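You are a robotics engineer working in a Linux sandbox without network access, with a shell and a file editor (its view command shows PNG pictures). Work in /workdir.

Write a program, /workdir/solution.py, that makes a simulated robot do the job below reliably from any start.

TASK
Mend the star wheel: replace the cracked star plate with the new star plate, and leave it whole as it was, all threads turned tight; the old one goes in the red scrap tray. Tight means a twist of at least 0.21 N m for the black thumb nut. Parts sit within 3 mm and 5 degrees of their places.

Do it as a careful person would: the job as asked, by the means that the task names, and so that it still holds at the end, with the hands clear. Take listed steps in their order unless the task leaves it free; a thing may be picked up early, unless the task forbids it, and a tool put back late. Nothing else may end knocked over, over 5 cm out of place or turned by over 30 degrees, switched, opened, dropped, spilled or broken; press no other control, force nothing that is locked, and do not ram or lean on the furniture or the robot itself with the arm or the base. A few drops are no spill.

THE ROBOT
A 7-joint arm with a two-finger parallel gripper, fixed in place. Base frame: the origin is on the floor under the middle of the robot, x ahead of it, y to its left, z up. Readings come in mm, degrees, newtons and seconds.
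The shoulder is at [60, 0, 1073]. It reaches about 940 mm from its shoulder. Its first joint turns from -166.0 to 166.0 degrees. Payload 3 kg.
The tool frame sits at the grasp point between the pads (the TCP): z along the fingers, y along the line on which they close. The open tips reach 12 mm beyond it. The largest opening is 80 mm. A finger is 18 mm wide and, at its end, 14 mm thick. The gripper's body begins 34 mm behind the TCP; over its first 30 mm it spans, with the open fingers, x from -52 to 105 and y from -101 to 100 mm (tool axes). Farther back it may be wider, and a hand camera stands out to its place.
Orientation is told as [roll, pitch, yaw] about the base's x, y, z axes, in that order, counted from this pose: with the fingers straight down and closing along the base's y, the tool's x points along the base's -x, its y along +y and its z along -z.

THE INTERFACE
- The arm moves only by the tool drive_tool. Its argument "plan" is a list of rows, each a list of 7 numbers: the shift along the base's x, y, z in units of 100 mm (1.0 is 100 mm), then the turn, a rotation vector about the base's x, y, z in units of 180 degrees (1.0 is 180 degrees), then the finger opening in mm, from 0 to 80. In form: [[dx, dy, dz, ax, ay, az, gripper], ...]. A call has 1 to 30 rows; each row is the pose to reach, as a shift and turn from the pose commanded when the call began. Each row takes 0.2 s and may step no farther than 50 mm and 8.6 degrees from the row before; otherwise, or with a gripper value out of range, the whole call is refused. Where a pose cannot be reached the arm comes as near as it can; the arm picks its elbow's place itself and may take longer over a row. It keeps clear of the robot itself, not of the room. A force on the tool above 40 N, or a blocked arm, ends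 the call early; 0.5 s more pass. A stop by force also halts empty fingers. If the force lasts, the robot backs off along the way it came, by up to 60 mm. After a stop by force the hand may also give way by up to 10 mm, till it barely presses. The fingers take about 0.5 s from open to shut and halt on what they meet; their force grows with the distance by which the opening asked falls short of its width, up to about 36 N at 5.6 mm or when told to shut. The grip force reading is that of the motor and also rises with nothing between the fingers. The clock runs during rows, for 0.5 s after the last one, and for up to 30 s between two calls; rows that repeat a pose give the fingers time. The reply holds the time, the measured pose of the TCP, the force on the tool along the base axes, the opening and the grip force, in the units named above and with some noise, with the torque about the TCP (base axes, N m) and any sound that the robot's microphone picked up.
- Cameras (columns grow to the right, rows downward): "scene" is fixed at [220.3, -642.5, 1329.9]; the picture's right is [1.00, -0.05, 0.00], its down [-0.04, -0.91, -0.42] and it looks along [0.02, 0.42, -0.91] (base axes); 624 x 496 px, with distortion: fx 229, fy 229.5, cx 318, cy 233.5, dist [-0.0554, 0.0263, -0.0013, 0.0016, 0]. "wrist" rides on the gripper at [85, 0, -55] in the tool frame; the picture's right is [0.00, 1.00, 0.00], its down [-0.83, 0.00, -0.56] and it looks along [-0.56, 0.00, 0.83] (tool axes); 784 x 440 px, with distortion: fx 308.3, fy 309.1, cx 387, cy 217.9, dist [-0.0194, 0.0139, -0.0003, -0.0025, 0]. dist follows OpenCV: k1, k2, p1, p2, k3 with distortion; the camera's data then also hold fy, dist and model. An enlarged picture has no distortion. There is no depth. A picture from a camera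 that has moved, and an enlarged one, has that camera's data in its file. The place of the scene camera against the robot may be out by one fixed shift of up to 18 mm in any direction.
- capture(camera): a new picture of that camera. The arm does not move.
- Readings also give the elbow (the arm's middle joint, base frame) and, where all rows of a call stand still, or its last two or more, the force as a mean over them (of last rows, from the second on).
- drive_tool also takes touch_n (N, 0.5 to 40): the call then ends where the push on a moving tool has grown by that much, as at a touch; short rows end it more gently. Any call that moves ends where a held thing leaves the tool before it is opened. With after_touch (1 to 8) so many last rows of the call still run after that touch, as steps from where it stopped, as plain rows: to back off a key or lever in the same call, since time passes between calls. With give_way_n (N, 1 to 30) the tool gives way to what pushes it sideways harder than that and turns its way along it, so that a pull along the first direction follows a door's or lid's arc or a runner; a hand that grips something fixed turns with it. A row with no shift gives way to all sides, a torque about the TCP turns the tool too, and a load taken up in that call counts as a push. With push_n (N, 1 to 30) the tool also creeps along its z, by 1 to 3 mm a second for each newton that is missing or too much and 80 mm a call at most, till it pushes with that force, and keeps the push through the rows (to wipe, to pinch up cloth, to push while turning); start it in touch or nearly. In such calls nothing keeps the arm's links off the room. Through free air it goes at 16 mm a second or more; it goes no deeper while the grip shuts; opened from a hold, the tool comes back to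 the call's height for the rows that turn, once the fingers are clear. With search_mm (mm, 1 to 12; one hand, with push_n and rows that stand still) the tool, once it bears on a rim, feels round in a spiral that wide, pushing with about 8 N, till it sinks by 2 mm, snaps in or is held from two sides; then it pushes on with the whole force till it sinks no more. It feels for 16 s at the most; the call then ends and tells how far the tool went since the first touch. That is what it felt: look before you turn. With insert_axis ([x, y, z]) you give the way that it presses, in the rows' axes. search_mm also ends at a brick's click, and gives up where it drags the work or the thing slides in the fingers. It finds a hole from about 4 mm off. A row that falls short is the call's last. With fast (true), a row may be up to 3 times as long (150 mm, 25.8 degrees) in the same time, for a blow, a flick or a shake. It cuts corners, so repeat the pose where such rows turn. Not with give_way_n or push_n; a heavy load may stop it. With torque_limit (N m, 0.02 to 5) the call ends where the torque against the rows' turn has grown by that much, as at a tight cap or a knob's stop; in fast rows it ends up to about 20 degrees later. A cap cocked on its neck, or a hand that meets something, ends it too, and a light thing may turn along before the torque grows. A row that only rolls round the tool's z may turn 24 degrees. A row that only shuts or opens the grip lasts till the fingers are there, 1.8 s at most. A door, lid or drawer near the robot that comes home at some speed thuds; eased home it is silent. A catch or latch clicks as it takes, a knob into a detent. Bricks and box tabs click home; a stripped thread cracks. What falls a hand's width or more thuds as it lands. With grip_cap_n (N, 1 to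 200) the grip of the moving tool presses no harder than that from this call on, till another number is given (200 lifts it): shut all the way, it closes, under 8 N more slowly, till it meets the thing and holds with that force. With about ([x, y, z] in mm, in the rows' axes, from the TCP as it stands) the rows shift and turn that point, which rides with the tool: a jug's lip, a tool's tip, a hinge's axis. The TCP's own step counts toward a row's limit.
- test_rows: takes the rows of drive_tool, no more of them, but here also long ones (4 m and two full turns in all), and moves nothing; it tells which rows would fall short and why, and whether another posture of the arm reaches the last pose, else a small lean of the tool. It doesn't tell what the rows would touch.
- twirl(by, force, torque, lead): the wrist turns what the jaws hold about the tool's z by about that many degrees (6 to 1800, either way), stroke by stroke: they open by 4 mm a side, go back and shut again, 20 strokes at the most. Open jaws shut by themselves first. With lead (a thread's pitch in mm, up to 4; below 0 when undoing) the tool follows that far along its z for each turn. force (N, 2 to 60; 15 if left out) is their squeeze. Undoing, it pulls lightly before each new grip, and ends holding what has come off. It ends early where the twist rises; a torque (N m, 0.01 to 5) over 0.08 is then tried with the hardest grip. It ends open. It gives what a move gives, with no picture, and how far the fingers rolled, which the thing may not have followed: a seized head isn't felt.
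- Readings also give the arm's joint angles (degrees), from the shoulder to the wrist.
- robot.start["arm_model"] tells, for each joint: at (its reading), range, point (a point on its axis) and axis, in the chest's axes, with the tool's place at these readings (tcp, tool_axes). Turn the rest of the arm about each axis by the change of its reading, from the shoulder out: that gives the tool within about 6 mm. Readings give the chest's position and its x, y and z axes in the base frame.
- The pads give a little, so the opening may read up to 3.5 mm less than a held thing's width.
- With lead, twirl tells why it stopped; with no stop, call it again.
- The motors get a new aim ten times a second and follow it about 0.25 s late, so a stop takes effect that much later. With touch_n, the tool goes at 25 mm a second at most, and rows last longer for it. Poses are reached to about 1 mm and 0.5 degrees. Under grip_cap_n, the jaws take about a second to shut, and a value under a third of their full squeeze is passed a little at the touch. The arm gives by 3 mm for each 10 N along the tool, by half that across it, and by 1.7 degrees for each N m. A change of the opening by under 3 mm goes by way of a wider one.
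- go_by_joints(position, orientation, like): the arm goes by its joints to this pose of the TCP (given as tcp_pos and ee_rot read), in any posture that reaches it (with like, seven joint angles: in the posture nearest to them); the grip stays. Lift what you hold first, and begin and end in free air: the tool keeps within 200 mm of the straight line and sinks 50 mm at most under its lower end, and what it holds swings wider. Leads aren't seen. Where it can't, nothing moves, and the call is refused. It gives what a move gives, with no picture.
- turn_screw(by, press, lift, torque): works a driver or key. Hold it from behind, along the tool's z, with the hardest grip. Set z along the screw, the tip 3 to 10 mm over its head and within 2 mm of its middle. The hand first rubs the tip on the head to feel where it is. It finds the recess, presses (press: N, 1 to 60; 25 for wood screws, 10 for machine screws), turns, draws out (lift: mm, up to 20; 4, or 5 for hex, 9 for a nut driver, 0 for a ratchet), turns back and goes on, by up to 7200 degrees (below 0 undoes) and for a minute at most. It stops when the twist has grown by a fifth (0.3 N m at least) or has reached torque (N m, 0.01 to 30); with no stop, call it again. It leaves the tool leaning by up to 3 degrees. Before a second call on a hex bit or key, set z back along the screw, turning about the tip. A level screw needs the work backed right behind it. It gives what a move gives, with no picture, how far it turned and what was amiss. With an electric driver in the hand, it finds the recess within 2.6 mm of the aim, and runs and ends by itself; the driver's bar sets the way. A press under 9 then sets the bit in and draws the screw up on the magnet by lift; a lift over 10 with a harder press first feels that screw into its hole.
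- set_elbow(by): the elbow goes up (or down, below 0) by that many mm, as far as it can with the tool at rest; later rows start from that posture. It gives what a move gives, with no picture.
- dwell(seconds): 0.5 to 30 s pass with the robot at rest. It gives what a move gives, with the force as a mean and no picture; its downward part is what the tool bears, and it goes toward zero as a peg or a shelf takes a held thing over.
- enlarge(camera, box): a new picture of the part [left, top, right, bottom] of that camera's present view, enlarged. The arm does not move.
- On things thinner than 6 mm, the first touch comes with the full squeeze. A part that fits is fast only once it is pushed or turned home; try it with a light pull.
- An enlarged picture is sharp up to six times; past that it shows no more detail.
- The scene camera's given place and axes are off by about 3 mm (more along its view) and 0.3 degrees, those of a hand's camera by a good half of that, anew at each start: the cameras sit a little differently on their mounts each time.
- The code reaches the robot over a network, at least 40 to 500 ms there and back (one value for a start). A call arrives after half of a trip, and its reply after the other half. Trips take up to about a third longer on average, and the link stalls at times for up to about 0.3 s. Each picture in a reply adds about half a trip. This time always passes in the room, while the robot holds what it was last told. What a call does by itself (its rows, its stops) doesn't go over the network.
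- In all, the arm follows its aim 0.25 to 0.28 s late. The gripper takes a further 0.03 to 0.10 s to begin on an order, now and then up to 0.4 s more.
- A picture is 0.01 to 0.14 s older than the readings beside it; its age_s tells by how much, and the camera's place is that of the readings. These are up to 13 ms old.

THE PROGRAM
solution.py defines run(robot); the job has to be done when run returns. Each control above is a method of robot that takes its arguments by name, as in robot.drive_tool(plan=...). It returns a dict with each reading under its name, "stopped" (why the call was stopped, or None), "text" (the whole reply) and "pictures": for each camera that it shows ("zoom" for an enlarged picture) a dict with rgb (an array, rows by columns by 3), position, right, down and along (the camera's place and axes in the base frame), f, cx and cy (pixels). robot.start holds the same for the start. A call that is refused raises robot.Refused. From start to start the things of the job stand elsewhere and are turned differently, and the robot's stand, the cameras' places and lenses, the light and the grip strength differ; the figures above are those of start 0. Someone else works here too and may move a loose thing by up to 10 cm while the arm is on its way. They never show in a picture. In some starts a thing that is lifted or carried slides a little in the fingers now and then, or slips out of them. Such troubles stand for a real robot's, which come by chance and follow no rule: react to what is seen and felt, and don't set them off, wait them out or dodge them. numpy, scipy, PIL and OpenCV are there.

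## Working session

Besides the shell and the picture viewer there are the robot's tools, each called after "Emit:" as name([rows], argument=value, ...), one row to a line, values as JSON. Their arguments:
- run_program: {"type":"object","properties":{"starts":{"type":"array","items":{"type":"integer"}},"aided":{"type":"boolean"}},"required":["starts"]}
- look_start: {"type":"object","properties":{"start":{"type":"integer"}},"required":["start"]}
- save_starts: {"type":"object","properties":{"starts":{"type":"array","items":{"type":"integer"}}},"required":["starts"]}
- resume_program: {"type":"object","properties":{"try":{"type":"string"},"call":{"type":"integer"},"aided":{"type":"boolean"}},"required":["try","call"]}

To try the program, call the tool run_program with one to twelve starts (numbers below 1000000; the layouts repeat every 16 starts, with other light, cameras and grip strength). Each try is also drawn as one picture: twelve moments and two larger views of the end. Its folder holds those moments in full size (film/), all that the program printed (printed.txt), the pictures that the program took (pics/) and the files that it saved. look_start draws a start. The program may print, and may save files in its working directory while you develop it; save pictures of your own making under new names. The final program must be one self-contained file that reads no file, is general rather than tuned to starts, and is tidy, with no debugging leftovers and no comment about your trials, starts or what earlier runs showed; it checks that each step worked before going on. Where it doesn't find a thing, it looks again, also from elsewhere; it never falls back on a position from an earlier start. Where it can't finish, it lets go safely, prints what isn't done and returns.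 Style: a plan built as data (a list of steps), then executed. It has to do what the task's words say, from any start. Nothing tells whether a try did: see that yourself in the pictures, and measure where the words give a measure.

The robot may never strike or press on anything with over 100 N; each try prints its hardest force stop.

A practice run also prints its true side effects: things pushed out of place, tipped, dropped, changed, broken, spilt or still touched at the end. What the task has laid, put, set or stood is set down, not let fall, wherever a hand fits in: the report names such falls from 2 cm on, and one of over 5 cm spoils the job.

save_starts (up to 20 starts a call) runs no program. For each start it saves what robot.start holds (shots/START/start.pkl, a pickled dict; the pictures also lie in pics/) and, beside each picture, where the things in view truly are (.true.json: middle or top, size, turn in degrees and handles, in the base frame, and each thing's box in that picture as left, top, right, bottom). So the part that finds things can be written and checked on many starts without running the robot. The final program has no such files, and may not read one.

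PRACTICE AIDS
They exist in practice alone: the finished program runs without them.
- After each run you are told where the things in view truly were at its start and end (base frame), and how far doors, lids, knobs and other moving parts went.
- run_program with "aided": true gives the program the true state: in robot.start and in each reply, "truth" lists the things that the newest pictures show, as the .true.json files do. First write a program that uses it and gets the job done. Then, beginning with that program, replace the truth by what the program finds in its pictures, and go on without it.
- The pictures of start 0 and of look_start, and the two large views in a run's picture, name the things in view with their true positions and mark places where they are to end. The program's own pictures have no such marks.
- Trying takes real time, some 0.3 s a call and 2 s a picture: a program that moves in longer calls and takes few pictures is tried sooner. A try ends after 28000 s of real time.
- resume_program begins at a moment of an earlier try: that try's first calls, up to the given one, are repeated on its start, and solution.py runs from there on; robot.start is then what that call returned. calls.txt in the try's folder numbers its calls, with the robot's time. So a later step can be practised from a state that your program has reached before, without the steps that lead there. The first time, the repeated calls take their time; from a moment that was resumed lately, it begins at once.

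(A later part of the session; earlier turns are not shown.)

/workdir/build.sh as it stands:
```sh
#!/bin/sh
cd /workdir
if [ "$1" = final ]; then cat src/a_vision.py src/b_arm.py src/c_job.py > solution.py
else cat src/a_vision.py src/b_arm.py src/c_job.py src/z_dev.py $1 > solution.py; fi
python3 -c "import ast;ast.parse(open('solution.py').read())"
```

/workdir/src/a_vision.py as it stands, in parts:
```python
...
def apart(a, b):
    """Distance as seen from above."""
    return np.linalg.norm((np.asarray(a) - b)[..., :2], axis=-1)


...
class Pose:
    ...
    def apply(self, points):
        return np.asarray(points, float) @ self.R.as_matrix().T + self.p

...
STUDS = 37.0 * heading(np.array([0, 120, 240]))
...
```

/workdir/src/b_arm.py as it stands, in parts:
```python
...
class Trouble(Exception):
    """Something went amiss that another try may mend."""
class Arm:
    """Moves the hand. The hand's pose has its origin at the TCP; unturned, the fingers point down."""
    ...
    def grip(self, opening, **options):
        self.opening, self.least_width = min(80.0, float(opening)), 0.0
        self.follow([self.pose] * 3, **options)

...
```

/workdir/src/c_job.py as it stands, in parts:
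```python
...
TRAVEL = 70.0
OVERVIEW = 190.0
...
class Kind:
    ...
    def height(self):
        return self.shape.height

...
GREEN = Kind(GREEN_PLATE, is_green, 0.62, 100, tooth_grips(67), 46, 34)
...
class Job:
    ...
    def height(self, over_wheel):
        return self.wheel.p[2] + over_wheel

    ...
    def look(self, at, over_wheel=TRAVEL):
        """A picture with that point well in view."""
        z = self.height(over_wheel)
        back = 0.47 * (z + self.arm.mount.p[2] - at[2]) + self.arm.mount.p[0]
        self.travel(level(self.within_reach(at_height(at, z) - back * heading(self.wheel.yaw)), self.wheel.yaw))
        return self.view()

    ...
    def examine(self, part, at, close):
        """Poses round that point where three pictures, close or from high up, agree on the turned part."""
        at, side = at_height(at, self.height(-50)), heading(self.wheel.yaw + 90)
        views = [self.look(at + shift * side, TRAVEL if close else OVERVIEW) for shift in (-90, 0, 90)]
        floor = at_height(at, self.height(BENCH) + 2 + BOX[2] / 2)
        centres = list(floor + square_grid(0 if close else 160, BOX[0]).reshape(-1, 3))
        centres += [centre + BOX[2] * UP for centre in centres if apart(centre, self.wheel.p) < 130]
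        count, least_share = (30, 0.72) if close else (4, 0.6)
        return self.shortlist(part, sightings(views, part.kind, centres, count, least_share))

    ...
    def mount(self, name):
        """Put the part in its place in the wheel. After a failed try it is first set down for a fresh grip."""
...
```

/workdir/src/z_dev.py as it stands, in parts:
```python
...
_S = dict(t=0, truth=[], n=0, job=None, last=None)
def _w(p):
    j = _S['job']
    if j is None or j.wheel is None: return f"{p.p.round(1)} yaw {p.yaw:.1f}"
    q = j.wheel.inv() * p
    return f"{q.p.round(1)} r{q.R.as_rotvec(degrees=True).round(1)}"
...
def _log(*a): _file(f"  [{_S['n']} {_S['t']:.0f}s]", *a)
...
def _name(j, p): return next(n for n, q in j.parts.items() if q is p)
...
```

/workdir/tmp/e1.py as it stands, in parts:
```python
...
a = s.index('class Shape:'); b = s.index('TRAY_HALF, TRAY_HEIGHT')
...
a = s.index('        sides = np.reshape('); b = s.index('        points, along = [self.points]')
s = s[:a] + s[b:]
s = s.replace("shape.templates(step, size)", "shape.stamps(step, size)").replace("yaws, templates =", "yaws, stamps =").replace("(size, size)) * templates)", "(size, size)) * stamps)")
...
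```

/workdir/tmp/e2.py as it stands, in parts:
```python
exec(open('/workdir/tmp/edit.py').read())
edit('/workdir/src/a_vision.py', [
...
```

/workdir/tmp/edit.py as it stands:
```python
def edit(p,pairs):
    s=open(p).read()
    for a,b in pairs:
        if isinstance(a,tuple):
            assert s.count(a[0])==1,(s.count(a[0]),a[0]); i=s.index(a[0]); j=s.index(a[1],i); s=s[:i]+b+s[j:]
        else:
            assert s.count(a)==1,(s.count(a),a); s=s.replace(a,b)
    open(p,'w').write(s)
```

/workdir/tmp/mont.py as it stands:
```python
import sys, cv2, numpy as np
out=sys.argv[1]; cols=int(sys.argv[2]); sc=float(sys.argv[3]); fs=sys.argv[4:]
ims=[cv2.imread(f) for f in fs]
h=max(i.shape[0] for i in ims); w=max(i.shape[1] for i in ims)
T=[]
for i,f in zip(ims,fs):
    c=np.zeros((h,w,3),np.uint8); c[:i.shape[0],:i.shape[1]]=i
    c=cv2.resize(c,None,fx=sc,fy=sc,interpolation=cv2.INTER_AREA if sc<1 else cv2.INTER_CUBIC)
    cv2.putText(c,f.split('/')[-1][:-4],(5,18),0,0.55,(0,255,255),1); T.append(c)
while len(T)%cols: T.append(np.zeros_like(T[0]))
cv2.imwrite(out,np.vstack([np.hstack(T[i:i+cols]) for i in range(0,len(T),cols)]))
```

```bash
cd /workdir && for r in 016_start4 016_start9 023_start13 023_start9; do echo "## $r"; grep -h -B4 -A3 'passed its limit' runs/$r/log.txt | cut -c1-230; done; echo; for r in runs/026_start* runs/024_start*; do sed -n '/== lay_aside white/,/== /p' $r/log.txt | grep -A3 'drive_tool' | grep -v done | cut -c1-170; done
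```

```text
## 016_start4
  [414 1207s] regard [ 0.7 -0.7  1.2] r[-0.   4.9 -0. ] share 0.67/0.72 was [ 0.7 -0.6  1.3] r[ 0.  -0.6 -0. ] w 27.2
  [419 1214s] drive_tool at [-18.9  32.1  21.2] r[ 0.2 -4.9 -0.1] F [0.5, -0.2, 0.2] T [-0.06, 0.0, -0.03] w 27.2  stopped in row 9: TOUCH 
  [419 1214s] down: dz -0.6 part at [-18.3  31.4  22.4] r[ 0.2  0.  -0.1]
  [420 1276s] twirl at [-18.4  32.1  16.1] r[   4.3   -2.6 -110.4] F [0.0, 0.1, 0.6] T [0.03, 0.0, 0.02] w 43.1 1010.0  
  [421 1325s] twirl at [-21.5  38.5  14.8] r[ -4.6  -1.7 156.3] F [1.1, -5.0, 0.5] T [-0.01, -0.02, -0.06] w 37.3 420.0 the force on the tool passed its limit at 40 N (the readings are from after the stop) 
  [424 1330s] done; cpu 3.1 new[0, 1, -49] spacer[38, -1, -9] spacer[-18, 31, -9] white[0, -1, 1] nut[36, -1, 17] nut[-20, 33, 34]tilt1 nut[-160, -145, -79] cracked[-11, -269, -81] tray[-8, -270, -67] leaflet[327, 218, 170]
== mount nut 3
  [426 1334s] confirm nut 3 OK 0.92 [-160.5 -144.4  -80. ] r[ 0.   0.  -0.2] off [-0.9  0.   0. ]
## 016_start9
  [227 819s] done; cpu 0.5 new[18, 270, -68] spacer[-160, -146, -56] spacer[-164, -215, -21]tilt2 white[-156, 170, -86] nut[-150, -7, -80] nut[-125, -83, -80] nut[-190, -63, -80] cracked[0, 0, -50] tray[-8, -270, -68]
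== scrap cracked plate
  [229 822s] confirm cracked plate OK 0.89 [ -0.6  -0.8 -50.5] r[ 0.   0.1 -0. ] off [ 0.1 -1.  -0.5]
  [232 825s] confirm cracked plate OK 0.81 [ -0.2   1.2 -49.5] r[ 0.  -0.2 -0. ] off [-1.1  1.7  0.9]
  [236 832s] drive_tool at [-67.    0.2 -46.9] r[-0.1  0.9 -0. ] F [0.8, 0.0, 0.4] T [-0.06, 0.03, -0.04] w 34.4  stopped in row 1: the force on the tool passed its limit at 40 N (the readings are from after the stop) 
  [236 832s] hold cracked plate w 34.4 [66.4 -1.  -2.6] r[ 0.1 -0.8  0. ]
  [240 839s] regard [67.3  0.7 -1.9] r[ 0.1 -0.8  0.4] share 0.86/0.86 was [66.4 -1.  -2.6] r[ 0.1 -0.8  0. ] w 34.1
  [242 841s] confirm tray OK 0.78 [  -9.4 -268.4  -68. ] r[0.  0.  0.2] off [-0.2 -0.   0. ]
## 023_start13
  [180 703s] hold white plate w 44.1 [67.5 -0.2 -2.4] r[ 0.1 -0.2 -0.4]
  [183 707s] regard [68.7  0.2 -2.3] r[ 0.   0.1 -0. ] share 0.97/0.97 was [67.5 -0.2 -2.4] r[ 0.1 -0.2 -0.4] w 44.1
  [185 709s] regard [68.7  0.2 -2.3] r[ 0.1  0.1 -0.1] share 0.96/0.96 was [68.7  0.2 -2.3] r[ 0.   0.1 -0. ] w 44.1
  [188 713s] regard [68.7  0.2 -2.3] r[ 0.   0.1 -0.1] share 0.97/0.97 was [68.7  0.2 -2.3] r[ 0.1  0.1 -0.1] w 44.0
  [193 720s] drive_tool at [-220.4  146.4  -83. ] r[0.  0.  0.2] F [-0.4, -1.1, 0.3] T [-0.13, 0.03, -0.04] w 44.0  stopped in row 7: the force on the tool passed its limit at 40 N (the readings are from after the stop) 
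  [193 720s] down: dz 0.9 part at [-151.7  146.8  -85.2] r[0.  0.1 0.1]
  [199 728s] confirm white plate OK 0.96 [-153.2  143.8  -86. ] r[0.  0.1 2.7] off [ 1.1 -3.2 -0. ] | true white[-153, 144, -85]
  [199 728s] done; cpu 0.7 new[15, 270, -67] spacer[-19, -32, -9] white[-153, 144, -85] nut[-162, -275, -79] nut[-165, -96, -79]tilt180 nut[-139, -228, -79]tilt180 cracked[0, 0, -49]
## 023_start9
  [163 708s] candidates nut 3 ['[ 50.7  -0.4 -80. ] r[  0.   0. -45.]', '[-43.  307.5 -80. ] r[  0.   0. -45.]', '[-39.5 -40.2 -80. ] r[  0.   0. -45.]']
  [166 712s] confirm nut 3 NO 0.00 [ 50.9  -2.5 -80. ] r[  0.   0. -45.] off [ 1.6 -1.4  0. ] | true nut[-158, -20, -80] nut[-202, -129, -80] nut[-1145, 1079, -814]tilt90
  [166 712s] candidates nut 3 ['[ 40.1  -2.6 -80. ] r[  0.   0. -45.]', '[ 90.3  -0.8 -80. ] r[  0.   0. -45.]', '[ 35.5  10.5 -80. ] r[  0.   0. -45.]']
  [166 712s] confirm nut 3 OK 0.53 [ 40.2  -2.4 -80. ] r[  0.   0. -45.] off [-0.1  0.2  0. ] | true nut[-158, -20, -80] nut[-202, -129, -80] nut[-1145, 1079, -814]tilt90
  [168 716s] drive_tool at [41.5 -2.3 12.7] r[ 0.2 -0.1  0.1] F [-0.6, 0.0, 3.6] T [-0.04, 0.0, -0.02] w 44.3  stopped in row 6: the force on the tool passed its limit at 45 N (the readings are from after the stop) 
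PRINT fall nut 3: the hand met something
  [168 716s] done; cpu 1.6 new[15, 270, -68] spacer[37, 0, -10] white[-1, 0, 0] nut[-158, -20, -80] nut[-202, -129, -80] nut[-1145, 1079, -814]tilt90 cracked[0, -1, -50] tray[-5, -270, -68] leaflet[365, 183, 170]
PRINT Not done: fall nut 3; lay aside white plate; fall spacer 1; fall spacer 2; fall spacer 3; palm

  [167 689s] drive_tool at [-218.7  143.4  -82.8] r[0.4 0.3 0.5] F [0.3, 0.1, -0.3] T [-0.14, 0.0, -0.03] w 43.8  stopped in row 9: TOUCH 
  [167 689s] down: dz 0.6 part at [-150.1  144.   -85.5] r[-0.   0.  -0.1]
  [173 697s] confirm white plate OK 0.94 [-150.2  144.2  -86.1] r[ 0.  -0.   0.1] off [-0.3  0.1 -0.1] | true white[-150, 144, -86]
  [224 766s] drive_tool at [-224.   144.2  -83.1] r[0.1 0.3 0.3] F [-0.2, -0.1, 0.1] T [0.13, 0.03, -0.02] w 43.9  stopped in row 10: TOUCH 
  [224 766s] down: dz 0.5 part at [-155.4  144.3  -85.7] r[0.  0.1 0. ]
  [230 774s] confirm white plate OK 0.96 [-156.4  144.4  -86. ] r[0.  0.1 0.1] off [-1.  0. -0.] | true white[-156, 145, -86]
  [172 741s] drive_tool at [-221.6  146.4  -83.4] r[ 0.1 -0.2  0.3] F [-0.8, -0.8, -0.5] T [-0.12, 0.03, -0.01] w 44.1  stopped in row 7: the force on the tool passed its
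  [172 741s] down: dz 1.2 part at [-153.2  146.6  -84.7] r[-0.1 -0.1 -0.1]
  [178 750s] confirm white plate OK 0.92 [-154.9  146.2  -85.6] r[-0.   0.   2.3] off [-0.9 -1.5  0.4] | true white[-155, 146, -86]
  [207 804s] drive_tool at [-220.8  141.   -84.3] r[0.  0.  0.1] F [0.4, 0.5, 0.1] T [-0.1, 0.08, 0.0] w 43.7  stopped in row 9: TOUCH 
  [207 804s] down: dz 0.3 part at [-152.5  141.   -85.8] r[0.  0.1 0.1]
  [213 813s] confirm white plate OK 0.93 [-152.8  140.6  -85.8] r[-0.  -0.1  0.4] off [-0.5 -0.1  0.2] | true white[-152, 141, -87]
  [179 713s] drive_tool at [-221.1  146.4  -83.1] r[ 0.2 -0.1  0.8] F [-0.4, -0.1, -0.8] T [-0.09, 0.05, 0.03] w 44.1  stopped in row 8: TOUCH 
  [179 713s] down: dz 0.5 part at [-152.4  147.   -85.3] r[ 0.  -0.1  0.3]
  [185 721s] confirm white plate OK 0.94 [-154.5  148.5  -86.3] r[ 0.1 -0.  -2.3] off [-2.5 -0.4 -0.3] | true white[-155, 149, -86]
  [538 1325s] drive_tool at [-219.6  144.3  -77.7] r[-0. -2. -0.] F [-0.5, -0.7, -0.5] T [0.08, 0.08, 0.02] w 43.6  stopped in row 7: TOUCH 
  [538 1325s] down: dz 0.6 part at [-150.6  144.   -85.4] r[ 0.1  0.  -0.4]
  [544 1332s] confirm white plate OK 0.96 [-150.7  144.3  -86.1] r[ 0.1 -0.1 -0.1] off [ 0.1  0.2 -0.1] | true white[-151, 145, -86]
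  [469 1263s] drive_tool at [-221.8  146.4  -83.1] r[ 0.1 -0.3  0.5] F [0.8, -0.2, -1.2] T [-0.11, 0.05, 0.0] w 43.8  stopped in row 7: TOUCH 
  [469 1263s] down: dz 1.3 part at [-153.2  146.9  -84.4] r[-0.1 -0.2  0. ]
  [475 1271s] confirm white plate OK 0.96 [-154.4  147.8  -86. ] r[ 0.  -0.  -1.3] off [-1.5 -0.1 -0. ] | true white[-155, 147, -85]
```

```bash
cd /workdir && ls runs/026_start15/pics | head -70 | tr '\n' ' '; sed -n '149,178p' runs/026_start15/calls.txt | grep -n capture; grep -c capture <(head -178 runs/026_start15/calls.txt); grep -c capture <(head -149 runs/026_start15/calls.txt)
```

```text
000_scene.json 000_scene.png 000_wrist.json 000_wrist.png 002_scene.json 002_scene.png 004_wrist.json 004_wrist.png 008_wrist.json 008_wrist.png 013_wrist.json 013_wrist.png 017_wrist.json 017_wrist.png 022_wrist.json 022_wrist.png 027_wrist.json 027_wrist.png 030_wrist.json 030_wrist.png 034_wrist.json 034_wrist.png 038_wrist.json 038_wrist.png 042_wrist.json 042_wrist.png 046_wrist.json 046_wrist.png 050_wrist.json 050_wrist.png 054_wrist.json 054_wrist.png 058_wrist.json 058_wrist.png 070_wrist.json 070_wrist.png 073_wrist.json 073_wrist.png 077_wrist.json 077_wrist.png 087_wrist.json 087_wrist.png 090_wrist.json 090_wrist.png 093_wrist.json 093_wrist.png 098_wrist.json 098_wrist.png 110_wrist.json 110_wrist.png 113_wrist.json 113_wrist.png 116_wrist.json 116_wrist.png 129_wrist.json 129_wrist.png 132_wrist.json 132_wrist.png 135_wrist.json 135_wrist.png 139_wrist.json 139_wrist.png 153_wrist.json 153_wrist.png 156_wrist.json 156_wrist.png 159_wrist.json 159_wrist.png 172_wrist.json 172_wrist.png 1:149 705.4 s capture
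4:152 709.8 s capture
8:156 714.8 s capture
16:164 727.6 s capture
18:166 730.7 s capture
21:169 734.8 s capture
30:178 750.4 s capture
40
34
```

```bash
cd /workdir && ls runs/026_start15/pics/*wrist.png | sed -n '38,42p'; python3 tmp/mont.py tmp/m1.png 2 1.0 $(ls runs/026_start15/pics/*wrist.png | sed -n '35p;39,41p')
```

```text
runs/026_start15/pics/193_wrist.png
runs/026_start15/pics/196_wrist.png
runs/026_start15/pics/205_wrist.png
runs/026_start15/pics/208_wrist.png
runs/026_start15/pics/211_wrist.png
```

View /workdir/tmp/m1.png

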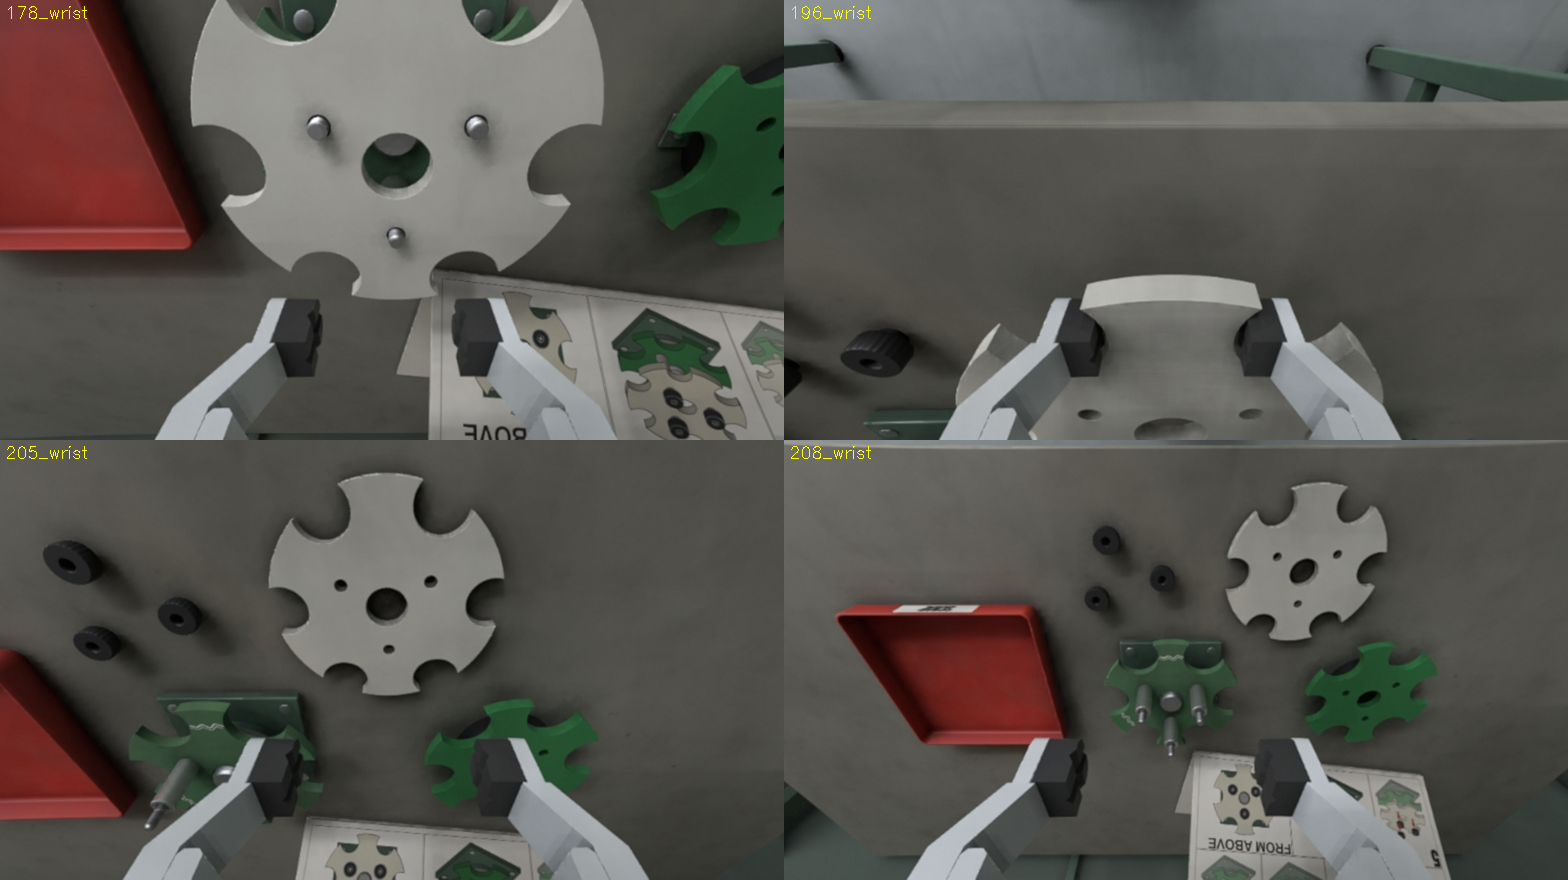

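```bash
cd /workdir && for r in runs/026_start*; do echo "## $r"; sed -n '/== mount spacer 1/,/== tighten/p' $r/log.txt | awk '/^== /{name=$3" "$4} /hold (nut|spacer)/{h=$0; sub(/.*w [0-9.]* /,"",h); sub(/ r\[.*/,"",h); g=""} /regard/{g=$0; sub(/.*regard /,"",g); sub(/ r\[[^]]*\]/,"",g); sub(/ was.*/,"",g); n++} /down:/{ if (name ~ /nut|spacer/) {d=$0; sub(/.*down: /,"",d); sub(/ r\[.*/,"",d); print name, "hold", h, "regard", g, "n", n, "|", d}; n=0}'; done
```

```text
## runs/026_start1
spacer 1 hold [-0.1 -0.   7.2] regard [0.3 0.1 7. ] share 0.73/0.73 n 3 | dz -0.1 part at [ 36.7  -0.2 -10.1]
spacer 2 hold [-0.3 -0.   6.9] regard [0.5 0.1 7. ] share 0.80/0.80 n 3 | dz 0.2 part at [-18.4  31.9  -9.8]
spacer 3 hold [-0.2 -0.   7.5] regard [0.6 0.1 7.2] share 0.79/0.79 n 3 | dz 0.0 part at [-18.4 -31.2 -10. ]
nut 1 hold [0. 0. 1.] regard [-0.1  0.2  0.8] share 0.70/0.70 n 3 | dz -0.0 part at [36.8  0.3 23. ]
nut 2 hold [0.7 0.  1.9] regard [0.7 0.1 1.2] share 0.67/0.67 n 3 | dz -0.0 part at [-18.8  32.1  23. ]
nut 3 hold [ 0.1 -0.   1.7] regard [-0.6  0.2  2.3] share 0.63/0.63 n 3 | dz -0.0 part at [-19.  -31.9  23. ]
## runs/026_start14
spacer 1 hold [-0.   0.   6.9] regard [1.5 0.1 6.6] share 0.76/0.76 n 4 | dz 0.1 part at [37.1 -0.5 -9.9]
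spacer 2 hold [-0.7 -0.   7. ] regard [-0.5 -0.   6.8] share 0.77/0.77 n 5 | dz 0.0 part at [-19.  32. -10.]
spacer 3 hold [0.4 0.  7.6] regard [ 1.2 -0.1  8. ] share 0.78/0.78 n 3 | dz 0.2 part at [-18.1 -32.7  -9.8]
nut 1 hold [ 0.2 -0.   0.7] regard [-0.7 -0.   1.4] share 0.71/0.71 n 3 | dz 0.5 part at [36.3  0.1 23.5]
nut 2 hold [-0.5  0.   1.5] regard [-0.7  0.   2. ] share 0.67/0.68 n 3 | dz 0.3 part at [-19.2  32.2  23.3]
nut 3 hold [0.2 0.  1.3] regard [-0.4 -0.   1.1] share 0.71/0.71 n 3 | dz 0.2 part at [-19.1 -32.1  23.2]
## runs/026_start15
spacer 1 hold [ 0.  -0.   7.1] regard [-0.1 -0.   6.8] share 0.64/0.64 n 3 | dz -0.3 part at [ 37.5  -0.1 -10.3]
spacer 2 hold [-0.5  0.   7.4] regard [-0.  -0.1  7.2] share 0.75/0.75 n 3 | dz -0.1 part at [-18.8  31.9 -10.1]
spacer 3 hold [0.2 0.  7.1] regard [0.5 0.1 6.9] share 0.73/0.73 n 3 | dz -0.4 part at [-18.8 -32.  -10.4]
nut 1 hold [0.1 0.  0.9] regard [0.  0.1 1. ] share 0.70/0.70 n 3 | dz -0.1 part at [36.6  0.3 22.9]
nut 2 hold [-0.7  0.   0.9] regard [-1.2  0.1  1.9] share 0.68/0.68 n 3 | dz -0.1 part at [-18.9  32.3  22.9]
nut 3 hold [0.  0.  1.5] regard [ 0.2  0.1 -2.5] share 0.61/0.62 n 5 | dz 0.2 part at [-18.5 -32.   23.2]
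## runs/026_start7
spacer 1 hold [-0.1 -0.   6.4] regard [-0.4 -0.2  5.5] share 0.76/0.76 n 5 | dz -0.2 part at [ 38.    0.3 -10.2]
spacer 2 hold [-0.4  0.   7. ] regard [ 0.  -0.   6.6] share 0.86/0.86 n 3 | dz -0.5 part at [-18.4  32.6 -10.5]
spacer 3 hold [ -0.2 -20.2  -7.4] regard  n 0 | dz -0.4 part at [-131.7  439.4  -87.2]
spacer 3 hold [-10.5   0.7  -4.4] regard  n 0 | dz -0.4 part at [-137.2  449.4  -55.9]
spacer 3 hold [ 0.2 -0.   6.9] regard [ 1.  -0.2  7.2] share 0.72/0.72 n 3 | dz -0.6 part at [-18.6 -31.9 -10.6]
nut 1 hold [0.1 0.  1.4] regard [-0.7 -0.1  1.8] share 0.64/0.66 n 3 | dz -0.2 part at [36.7  0.2 22.8]
nut 2 hold [ 0.  -0.   1.5] regard [-1.1 -0.1  0.3] share 0.69/0.69 n 5 | dz -0.3 part at [-18.4  32.3  22.7]
nut 3 hold [-0.   0.   1.5] regard [-1.1 -0.2 -2. ] share 0.71/0.71 n 6 | dz -0.0 part at [-19.1 -32.   23. ]
## runs/026_start9
spacer 1 hold [-0.2 -0.   7.1] regard [ 0.4 -0.2  7.3] share 0.79/0.79 n 3 | dz -0.0 part at [ 37.1  -0.1 -10. ]
spacer 2 hold [-0.3 -0.   6.2] regard [ 0.6 -0.4  6.1] share 0.76/0.76 n 3 | dz 0.1 part at [-18.4  31.6  -9.9]
spacer 3 hold [0.1 0.  6.6] regard [ 1.2 -0.2  6. ] share 0.80/0.80 n 4 | dz 0.0 part at [-18.2 -32.4 -10. ]
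nut 1 hold [ 3.2 -0.3 -1.8] regard  n 1 | dz -0.2 part at [-112.4  537.8  -80.2]
nut 1 hold [-0.5  0.   0.8] regard [-0.4 -0.2  0.7] share 0.70/0.70 n 3 | dz 0.0 part at [36.5 -0.1 23. ]
nut 2 hold [-0.  -0.   1.5] regard [-0.7 -0.3 -1.3] share 0.72/0.72 n 5 | dz -0.1 part at [-18.8  32.   22.9]
nut 3 hold [-0.  -0.   1.5] regard [-0.  -0.2 -0.1] share 0.68/0.68 n 6 | dz 0.3 part at [-18.4 -32.1  23.3]
```

```bash
cd /workdir && python3 - <<'EOF'
exec(open('tmp/edit.py').read())
edit('src/c_job.py', [
("""        views = [self.look(at + shift * side, TRAVEL if close else OVERVIEW) for shift in (-90, 0, 90)]
""", """        height = TRAVEL + 60 * (apart(at, self.wheel.p) < 90) if close else OVERVIEW
        views = [self.look(at + shift * side, height) for shift in (-90, 0, 90)]
"""),
])
EOF
cat > tmp/fumble3.py <<'EOF'


# dev: plates fall on their carries; nuts and spacers fall over the wheel, off the studs
import random as _rnd
_follow = Arm.follow
def _follow2(a, poses, **k):
    j = _S['job']
    if j.held and a.least_width > 0 and len(poses) > 3 and not k and not j.held.astray:
        phase = str(j.parts["new plate"].pose.p[2] > j.height(-60) and j.held.kind is not GREEN)
        name = _name(j, j.held) + phase
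        rng = _S.setdefault('rng', _rnd.Random(int(abs(a.mount.p[0] * 1e6))))
        plate = j.held.kind.is_plate
        near = [i + 1 for i, p in enumerate(poses) if 20 < apart(p.p, j.wheel.p) < 75 and min(apart(p.p, j.wheel.apply(STUDS))) > 10]
        if name not in _S and (plate and rng.random() < 0.35 or not plate and near and rng.random() < 0.4):
            _S[name] = 1
            n = rng.randrange(1, len(poses) + 1) if plate else rng.choice(near)
            _follow(a, poses[:n])
            _log('FUMBLE', name, _w(a.pose * j.in_hand))
            keep = a.least_width; a.grip(j.held.kind.opening); a.grip(0); a.least_width = keep
            raise Trouble("(dropped on purpose)")
    return _follow(a, poses, **k)
Arm.follow = _follow2
EOF
./build.sh tmp/fumble3.py
```

```text
(no output)
```

Emit:
run_program(starts=[2,3,8,16,25,30], aided=true)

```text
start 2: the program ran to its end; ended at 1016 s after 420 calls; force stops 0; side effects: none; picture: runs/027_start2/film.png
truly, at the start (base frame, mm): new star plate middle [382.0, 764.0, 763.0], turned -33.0 degrees; spacer middle [588.0, 588.0, 806.0], turned -45.0 degrees; spacer middle [572.0, 526.0, 806.0], turned -45.0 degrees; white star plate middle [562.0, 562.0, 831.0], turned -45.0 degrees; black thumb nut middle [588.0, 588.0, 844.0], turned -45.0 degrees; black thumb nut middle [526.0, 572.0, 844.0], turned -45.0 degrees; black thumb nut middle [572.0, 526.0, 844.0], turned -45.0 degrees; cracked star plate middle [562.0, 562.0, 781.0], turned -45.0 degrees; red scrap tray top [750.0, 368.0, 744.0], turned -45.0 degrees
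truly, at the end (base frame, mm): new star plate middle [382.0, 764.0, 763.0], turned -33.0 degrees; white star plate middle [562.0, 562.0, 831.0], turned -45.0 degrees; black thumb nut middle [526.0, 572.0, 844.0], turned -45.0 degrees; black thumb nut middle [572.0, 526.0, 844.0], turned -45.0 degrees; cracked star plate middle [562.0, 562.0, 781.0], turned -45.0 degrees; red scrap tray top [750.0, 368.0, 744.0], turned -45.0 degrees; leaflet middle [712.0, 893.0, 873.0], turned -38.0 degrees
lay aside nut 1: (dropped on purpose)
lay aside nut 1: the hand did not get to its place
lay aside nut 1: the hand did not get to its place
lay aside nut 1: the hand did not get to its place
lay aside nut 1: the hand did not get to its place
lay aside nut 1: the hand did not get to its place
Not done: lay aside nut 1; lay aside nut 2; lay aside nut 3; lay aside white plate; lay aside spacer 1; lay aside spacer 2; lay aside spacer 3; scrap cracked plate; mount new plate; mount spacer 1; mount spacer 2; mount spacer 3; mount white plate; mount nut 1; mount nut 2; mount nut 3; tighten nut 1; tighten nut 2; tighten nut 3; stand clear

start 3: the program ran to its end; ended at 1172 s after 459 calls; force stops 0; side effects: none; picture: runs/027_start3/film.png
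truly, at the start (base frame, mm): new star plate middle [382.0, 764.0, 763.0], turned -33.0 degrees; white star plate middle [562.0, 562.0, 831.0], turned -45.0 degrees; black thumb nut middle [588.0, 588.0, 844.0], turned -45.0 degrees; black thumb nut middle [526.0, 572.0, 844.0], turned -45.0 degrees; black thumb nut middle [572.0, 526.0, 844.0], turned -45.0 degrees; cracked star plate middle [562.0, 562.0, 781.0], turned -45.0 degrees; red scrap tray top [750.0, 368.0, 744.0], turned -45.0 degrees
truly, at the end (base frame, mm): new star plate middle [382.0, 764.0, 763.0], turned -33.0 degrees; spacer middle [588.0, 588.0, 806.0], turned -45.0 degrees; spacer middle [526.0, 572.0, 806.0], turned -45.0 degrees; spacer middle [572.0, 526.0, 806.0], turned -45.0 degrees; white star plate middle [562.0, 562.0, 831.0], turned -45.0 degrees; black thumb nut middle [455.0, 449.0, 748.0], turned -110.0 degrees; black thumb nut middle [534.0, 415.0, 748.0], turned 118.0 degrees; black thumb nut middle [474.0, 383.0, 748.0], turned 166.0 degrees; cracked star plate middle [562.0, 562.0, 781.0], turned -45.0 degrees; red scrap tray top [750.0, 368.0, 744.0], turned -45.0 degrees; scrap tray middle [750.0, 368.0, 754.0], turned -45.0 degrees
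lay aside nut 2: (dropped on purpose)
lay aside nut 3: (dropped on purpose)
lay aside white plate: the bench has no room for it
lay aside white plate: the bench has no room for it
lay aside white plate: the bench has no room for it
lay aside white plate: the bench has no room for it
lay aside white plate: the bench has no room for it
lay aside white plate: the bench has no room for it
Not done: lay aside white plate; lay aside spacer 1; lay aside spacer 2; lay aside spacer 3; scrap cracked plate; mount new plate; mount spacer 1; mount spacer 2; mount spacer 3; mount white plate; mount nut 1; mount nut 2; mount nut 3; tighten nut 1; tighten nut 2; tighten nut 3; stand clear

start 8: the program ran to its end; ended at 2031 s after 853 calls; force stops 2, the hardest at 40 N; side effects: none; picture: runs/027_start8/film.png
truly, at the start (base frame, mm): new star plate middle [240.0, 622.0, 763.0], turned -33.0 degrees; spacer middle [447.0, 447.0, 806.0], turned -45.0 degrees; white star plate middle [421.0, 421.0, 831.0], turned -45.0 degrees; black thumb nut middle [447.0, 447.0, 844.0], turned -45.0 degrees; black thumb nut middle [385.0, 430.0, 844.0], turned -45.0 degrees; black thumb nut middle [430.0, 385.0, 844.0], turned -45.0 degrees; cracked star plate middle [421.0, 421.0, 781.0], turned -45.0 degrees; red scrap tray top [608.0, 226.0, 744.0], turned -45.0 degrees; scrap tray middle [608.0, 226.0, 754.0], turned -45.0 degrees
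truly, at the end (base frame, mm): new star plate middle [421.0, 420.0, 781.0], turned -45.0 degrees; spacer middle [447.0, 447.0, 806.0], turned -45.0 degrees; white star plate middle [420.0, 421.0, 831.0], turned -45.0 degrees; black thumb nut middle [447.0, 447.0, 844.0], turned 143.0 degrees; black thumb nut middle [385.0, 430.0, 844.0], turned -58.0 degrees; black thumb nut middle [430.0, 385.0, 844.0], turned 158.0 degrees; cracked star plate middle [610.0, 228.0, 749.0], turned -45.0 degrees; red scrap tray top [608.0, 226.0, 744.0], turned -45.0 degrees; scrap tray middle [608.0, 226.0, 754.0], turned -45.0 degrees
lay aside nut 2: (dropped on purpose)
lay aside white plate: (dropped on purpose)
lay aside spacer 3: (dropped on purpose)
mount new plate: (dropped on purpose)
mount spacer 3: (dropped on purpose)
mount white plate: the fingers shut to 51.7 mm
mount white plate: it slipped out of the fingers
mount white plate: (dropped on purpose)
mount nut 1: (dropped on purpose)
mount nut 2: (dropped on purpose)
nut 1 is tight: 0.34 N m
nut 2 is tight: 0.49 N m
nut 3 is tight: 0.34 N m
The wheel is mended.

start 16: the program ran to its end; ended at 2049 s after 826 calls; force stops 0; side effects: none; picture: runs/027_start16/film.png
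truly, at the start (base frame, mm): new star plate middle [693.0, -382.0, 763.0], turned -123.0 degrees; spacer middle [456.0, -572.0, 806.0], turned -135.0 degrees; white star plate middle [491.0, -562.0, 831.0], turned -135.0 degrees; black thumb nut middle [518.0, -588.0, 844.0], turned -135.0 degrees; black thumb nut middle [501.0, -526.0, 844.0], turned -135.0 degrees; black thumb nut middle [456.0, -572.0, 844.0], turned -135.0 degrees; cracked star plate middle [491.0, -562.0, 781.0], turned -135.0 degrees; red scrap tray top [297.0, -750.0, 744.0], turned -135.0 degrees
truly, at the end (base frame, mm): new star plate middle [491.0, -562.0, 781.0], turned -15.0 degrees; spacer middle [518.0, -587.0, 806.0], turned -135.0 degrees; white star plate middle [491.0, -562.0, 831.0], turned -135.0 degrees; black thumb nut middle [518.0, -588.0, 844.0], turned 171.0 degrees; black thumb nut middle [501.0, -526.0, 844.0], turned -164.0 degrees; black thumb nut middle [456.0, -572.0, 844.0], turned 65.0 degrees; cracked star plate middle [296.0, -751.0, 749.0], turned -135.0 degrees; red scrap tray top [298.0, -749.0, 744.0], turned -135.0 degrees; scrap tray middle [298.0, -749.0, 754.0], turned -135.0 degrees; leaflet middle [776.0, -707.0, 873.0], turned -146.0 degrees
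lay aside nut 1: (dropped on purpose)
lay aside white plate: (dropped on purpose)
lay aside spacer 1: (dropped on purpose)
scrap cracked plate: (dropped on purpose)
mount new plate: (dropped on purpose)
mount spacer 1: (dropped on purpose)
mount spacer 3: (dropped on purpose)
mount nut 2: (dropped on purpose)
nut 1 is tight: 0.35 N m
nut 2 is tight: 0.33 N m
nut 3 is tight: 0.39 N m
The wheel is mended.

start 25: the program ran to its end; ended at 4484 s after 2331 calls; force stops 0; side effects: star spacer on the floor; picture: runs/027_start25/film.png
truly, at the start (base frame, mm): new star plate middle [523.0, 481.0, 763.0], turned -33.0 degrees; white star plate middle [704.0, 279.0, 831.0], turned -45.0 degrees; black thumb nut middle [730.0, 306.0, 844.0], turned -45.0 degrees; black thumb nut middle [668.0, 289.0, 844.0], turned -45.0 degrees; black thumb nut middle [713.0, 244.0, 844.0], turned -45.0 degrees; cracked star plate middle [704.0, 279.0, 781.0], turned -45.0 degrees; red scrap tray top [891.0, 85.0, 744.0], turned -45.0 degrees
truly, at the end (base frame, mm): new star plate middle [704.0, 279.0, 781.0], turned -45.0 degrees; spacer middle [730.0, 305.0, 806.0], turned -45.0 degrees; spacer middle [636.0, 31.0, 760.0], turned -45.0 degrees; white star plate middle [490.0, 275.0, 745.0], turned -47.0 degrees; black thumb nut middle [604.0, 168.0, 748.0], turned -93.0 degrees; black thumb nut middle [675.0, 132.0, 748.0], turned -17.0 degrees; black thumb nut middle [617.0, 100.0, 748.0], turned -47.0 degrees; cracked star plate middle [893.0, 84.0, 749.0], turned -75.0 degrees; red scrap tray top [891.0, 85.0, 744.0], turned -45.0 degrees; leaflet middle [833.0, 667.0, 873.0], turned -49.0 degrees
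lay aside nut 1: (dropped on purpose)
lay aside spacer 3: (dropped on purpose)
mount new plate: it slipped out of the fingers
mount new plate: (dropped on purpose)
mount spacer 2: (dropped on purpose)
mount spacer 2: it is nowhere to be seen
mount spacer 2: it is nowhere to be seen
mount spacer 2: it is nowhere to be seen
mount spacer 2: it is nowhere to be seen
mount spacer 2: it is nowhere to be seen
Not done: mount spacer 2; mount spacer 3; mount white plate; mount nut 1; mount nut 2; mount nut 3; tighten nut 1; tighten nut 2; tighten nut 3; stand clear

start 30: the program ran to its end; ended at 1892 s after 808 calls; force stops 0; side effects: none; picture: runs/027_start30/film.png
truly, at the start (base frame, mm): new star plate middle [810.0, 320.0, 763.0], turned -78.0 degrees; spacer middle [776.0, 82.0, 806.0], turned -90.0 degrees; spacer middle [776.0, 18.0, 806.0], turned -90.0 degrees; white star plate middle [795.0, 50.0, 831.0], turned -90.0 degrees; black thumb nut middle [832.0, 50.0, 844.0], turned -90.0 degrees; black thumb nut middle [776.0, 82.0, 844.0], turned -90.0 degrees; black thumb nut middle [776.0, 18.0, 844.0], turned -90.0 degrees; cracked star plate middle [795.0, 50.0, 781.0], turned -90.0 degrees; red scrap tray top [790.0, -220.0, 744.0], turned -90.0 degrees
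truly, at the end (base frame, mm): new star plate middle [795.0, 49.0, 781.0], turned -90.0 degrees; spacer middle [832.0, 50.0, 806.0], turned -95.0 degrees; spacer middle [776.0, 18.0, 806.0], turned -90.0 degrees; white star plate middle [795.0, 50.0, 831.0], turned -91.0 degrees; black thumb nut middle [832.0, 50.0, 844.0], turned 110.0 degrees; black thumb nut middle [776.0, 82.0, 844.0], turned 79.0 degrees; black thumb nut middle [777.0, 18.0, 844.0], turned 107.0 degrees; cracked star plate middle [793.0, -219.0, 749.0], turned 150.0 degrees; red scrap tray top [790.0, -220.0, 744.0], turned -90.0 degrees; scrap tray middle [790.0, -220.0, 754.0], turned -90.0 degrees; leaflet middle [1074.0, 220.0, 873.0], turned -89.0 degrees
lay aside white plate: (dropped on purpose)
lay aside spacer 2: (dropped on purpose)
scrap cracked plate: (dropped on purpose)
mount new plate: (dropped on purpose)
mount spacer 1: (dropped on purpose)
mount white plate: (dropped on purpose)
mount nut 3: (dropped on purpose)
nut 1 is tight: 0.42 N m
nut 2 is tight: 0.43 N m
nut 3 is tight: 0.40 N m
The wheel is mended.
```

```bash
cd /workdir; ls; ls src runs | head -80; wc -l src/*; cat build.sh
```

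```text
build.sh
pics
runs
shots
solution.py
src
start0
tmp
runs:
002_start1
003_start13
004_start1
005_start1
006_start1
007_start1
008_start13
008_start2
008_start7
009_start1
010_start1
011_start13
011_start8
012_start1
013_start1
014_start0
014_start13
014_start14
015_start0
015_start1
015_start13
015_start14
016_start10
016_start11
016_start12
016_start15
016_start2
016_start3
016_start4
016_start5
016_start6
016_start7
016_start8
016_start9
017_start12
017_start15
017_start7
018_start12
018_start15
018_start6
019_start12
019_start15
020_start10
020_start11
020_start15
020_start3
020_start4
020_start7
021_start1600
021_start1601
021_start1602
021_start1605
021_start1606
021_start1608
021_start1609
021_start1612
021_start1613
021_start1614
022_start0
022_start1
022_start13
022_start14
023_start0
023_start1
023_start13
023_start14
023_start5
023_start6
023_start8
023_start9
024_start0
024_start13
025_start13
026_start1
026_start14
026_start15
026_start7
026_start9
027_start16
  362 src/a_vision.py
  131 src/b_arm.py
  790 src/c_job.py
  104 src/z_dev.py
 1387 total
#!/bin/sh
cd /workdir
if [ "$1" = final ]; then cat src/a_vision.py src/b_arm.py src/c_job.py > solution.py
else cat src/a_vision.py src/b_arm.py src/c_job.py src/z_dev.py $1 > solution.py; fi
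python3 -c "import ast;ast.parse(open('solution.py').read())"
```

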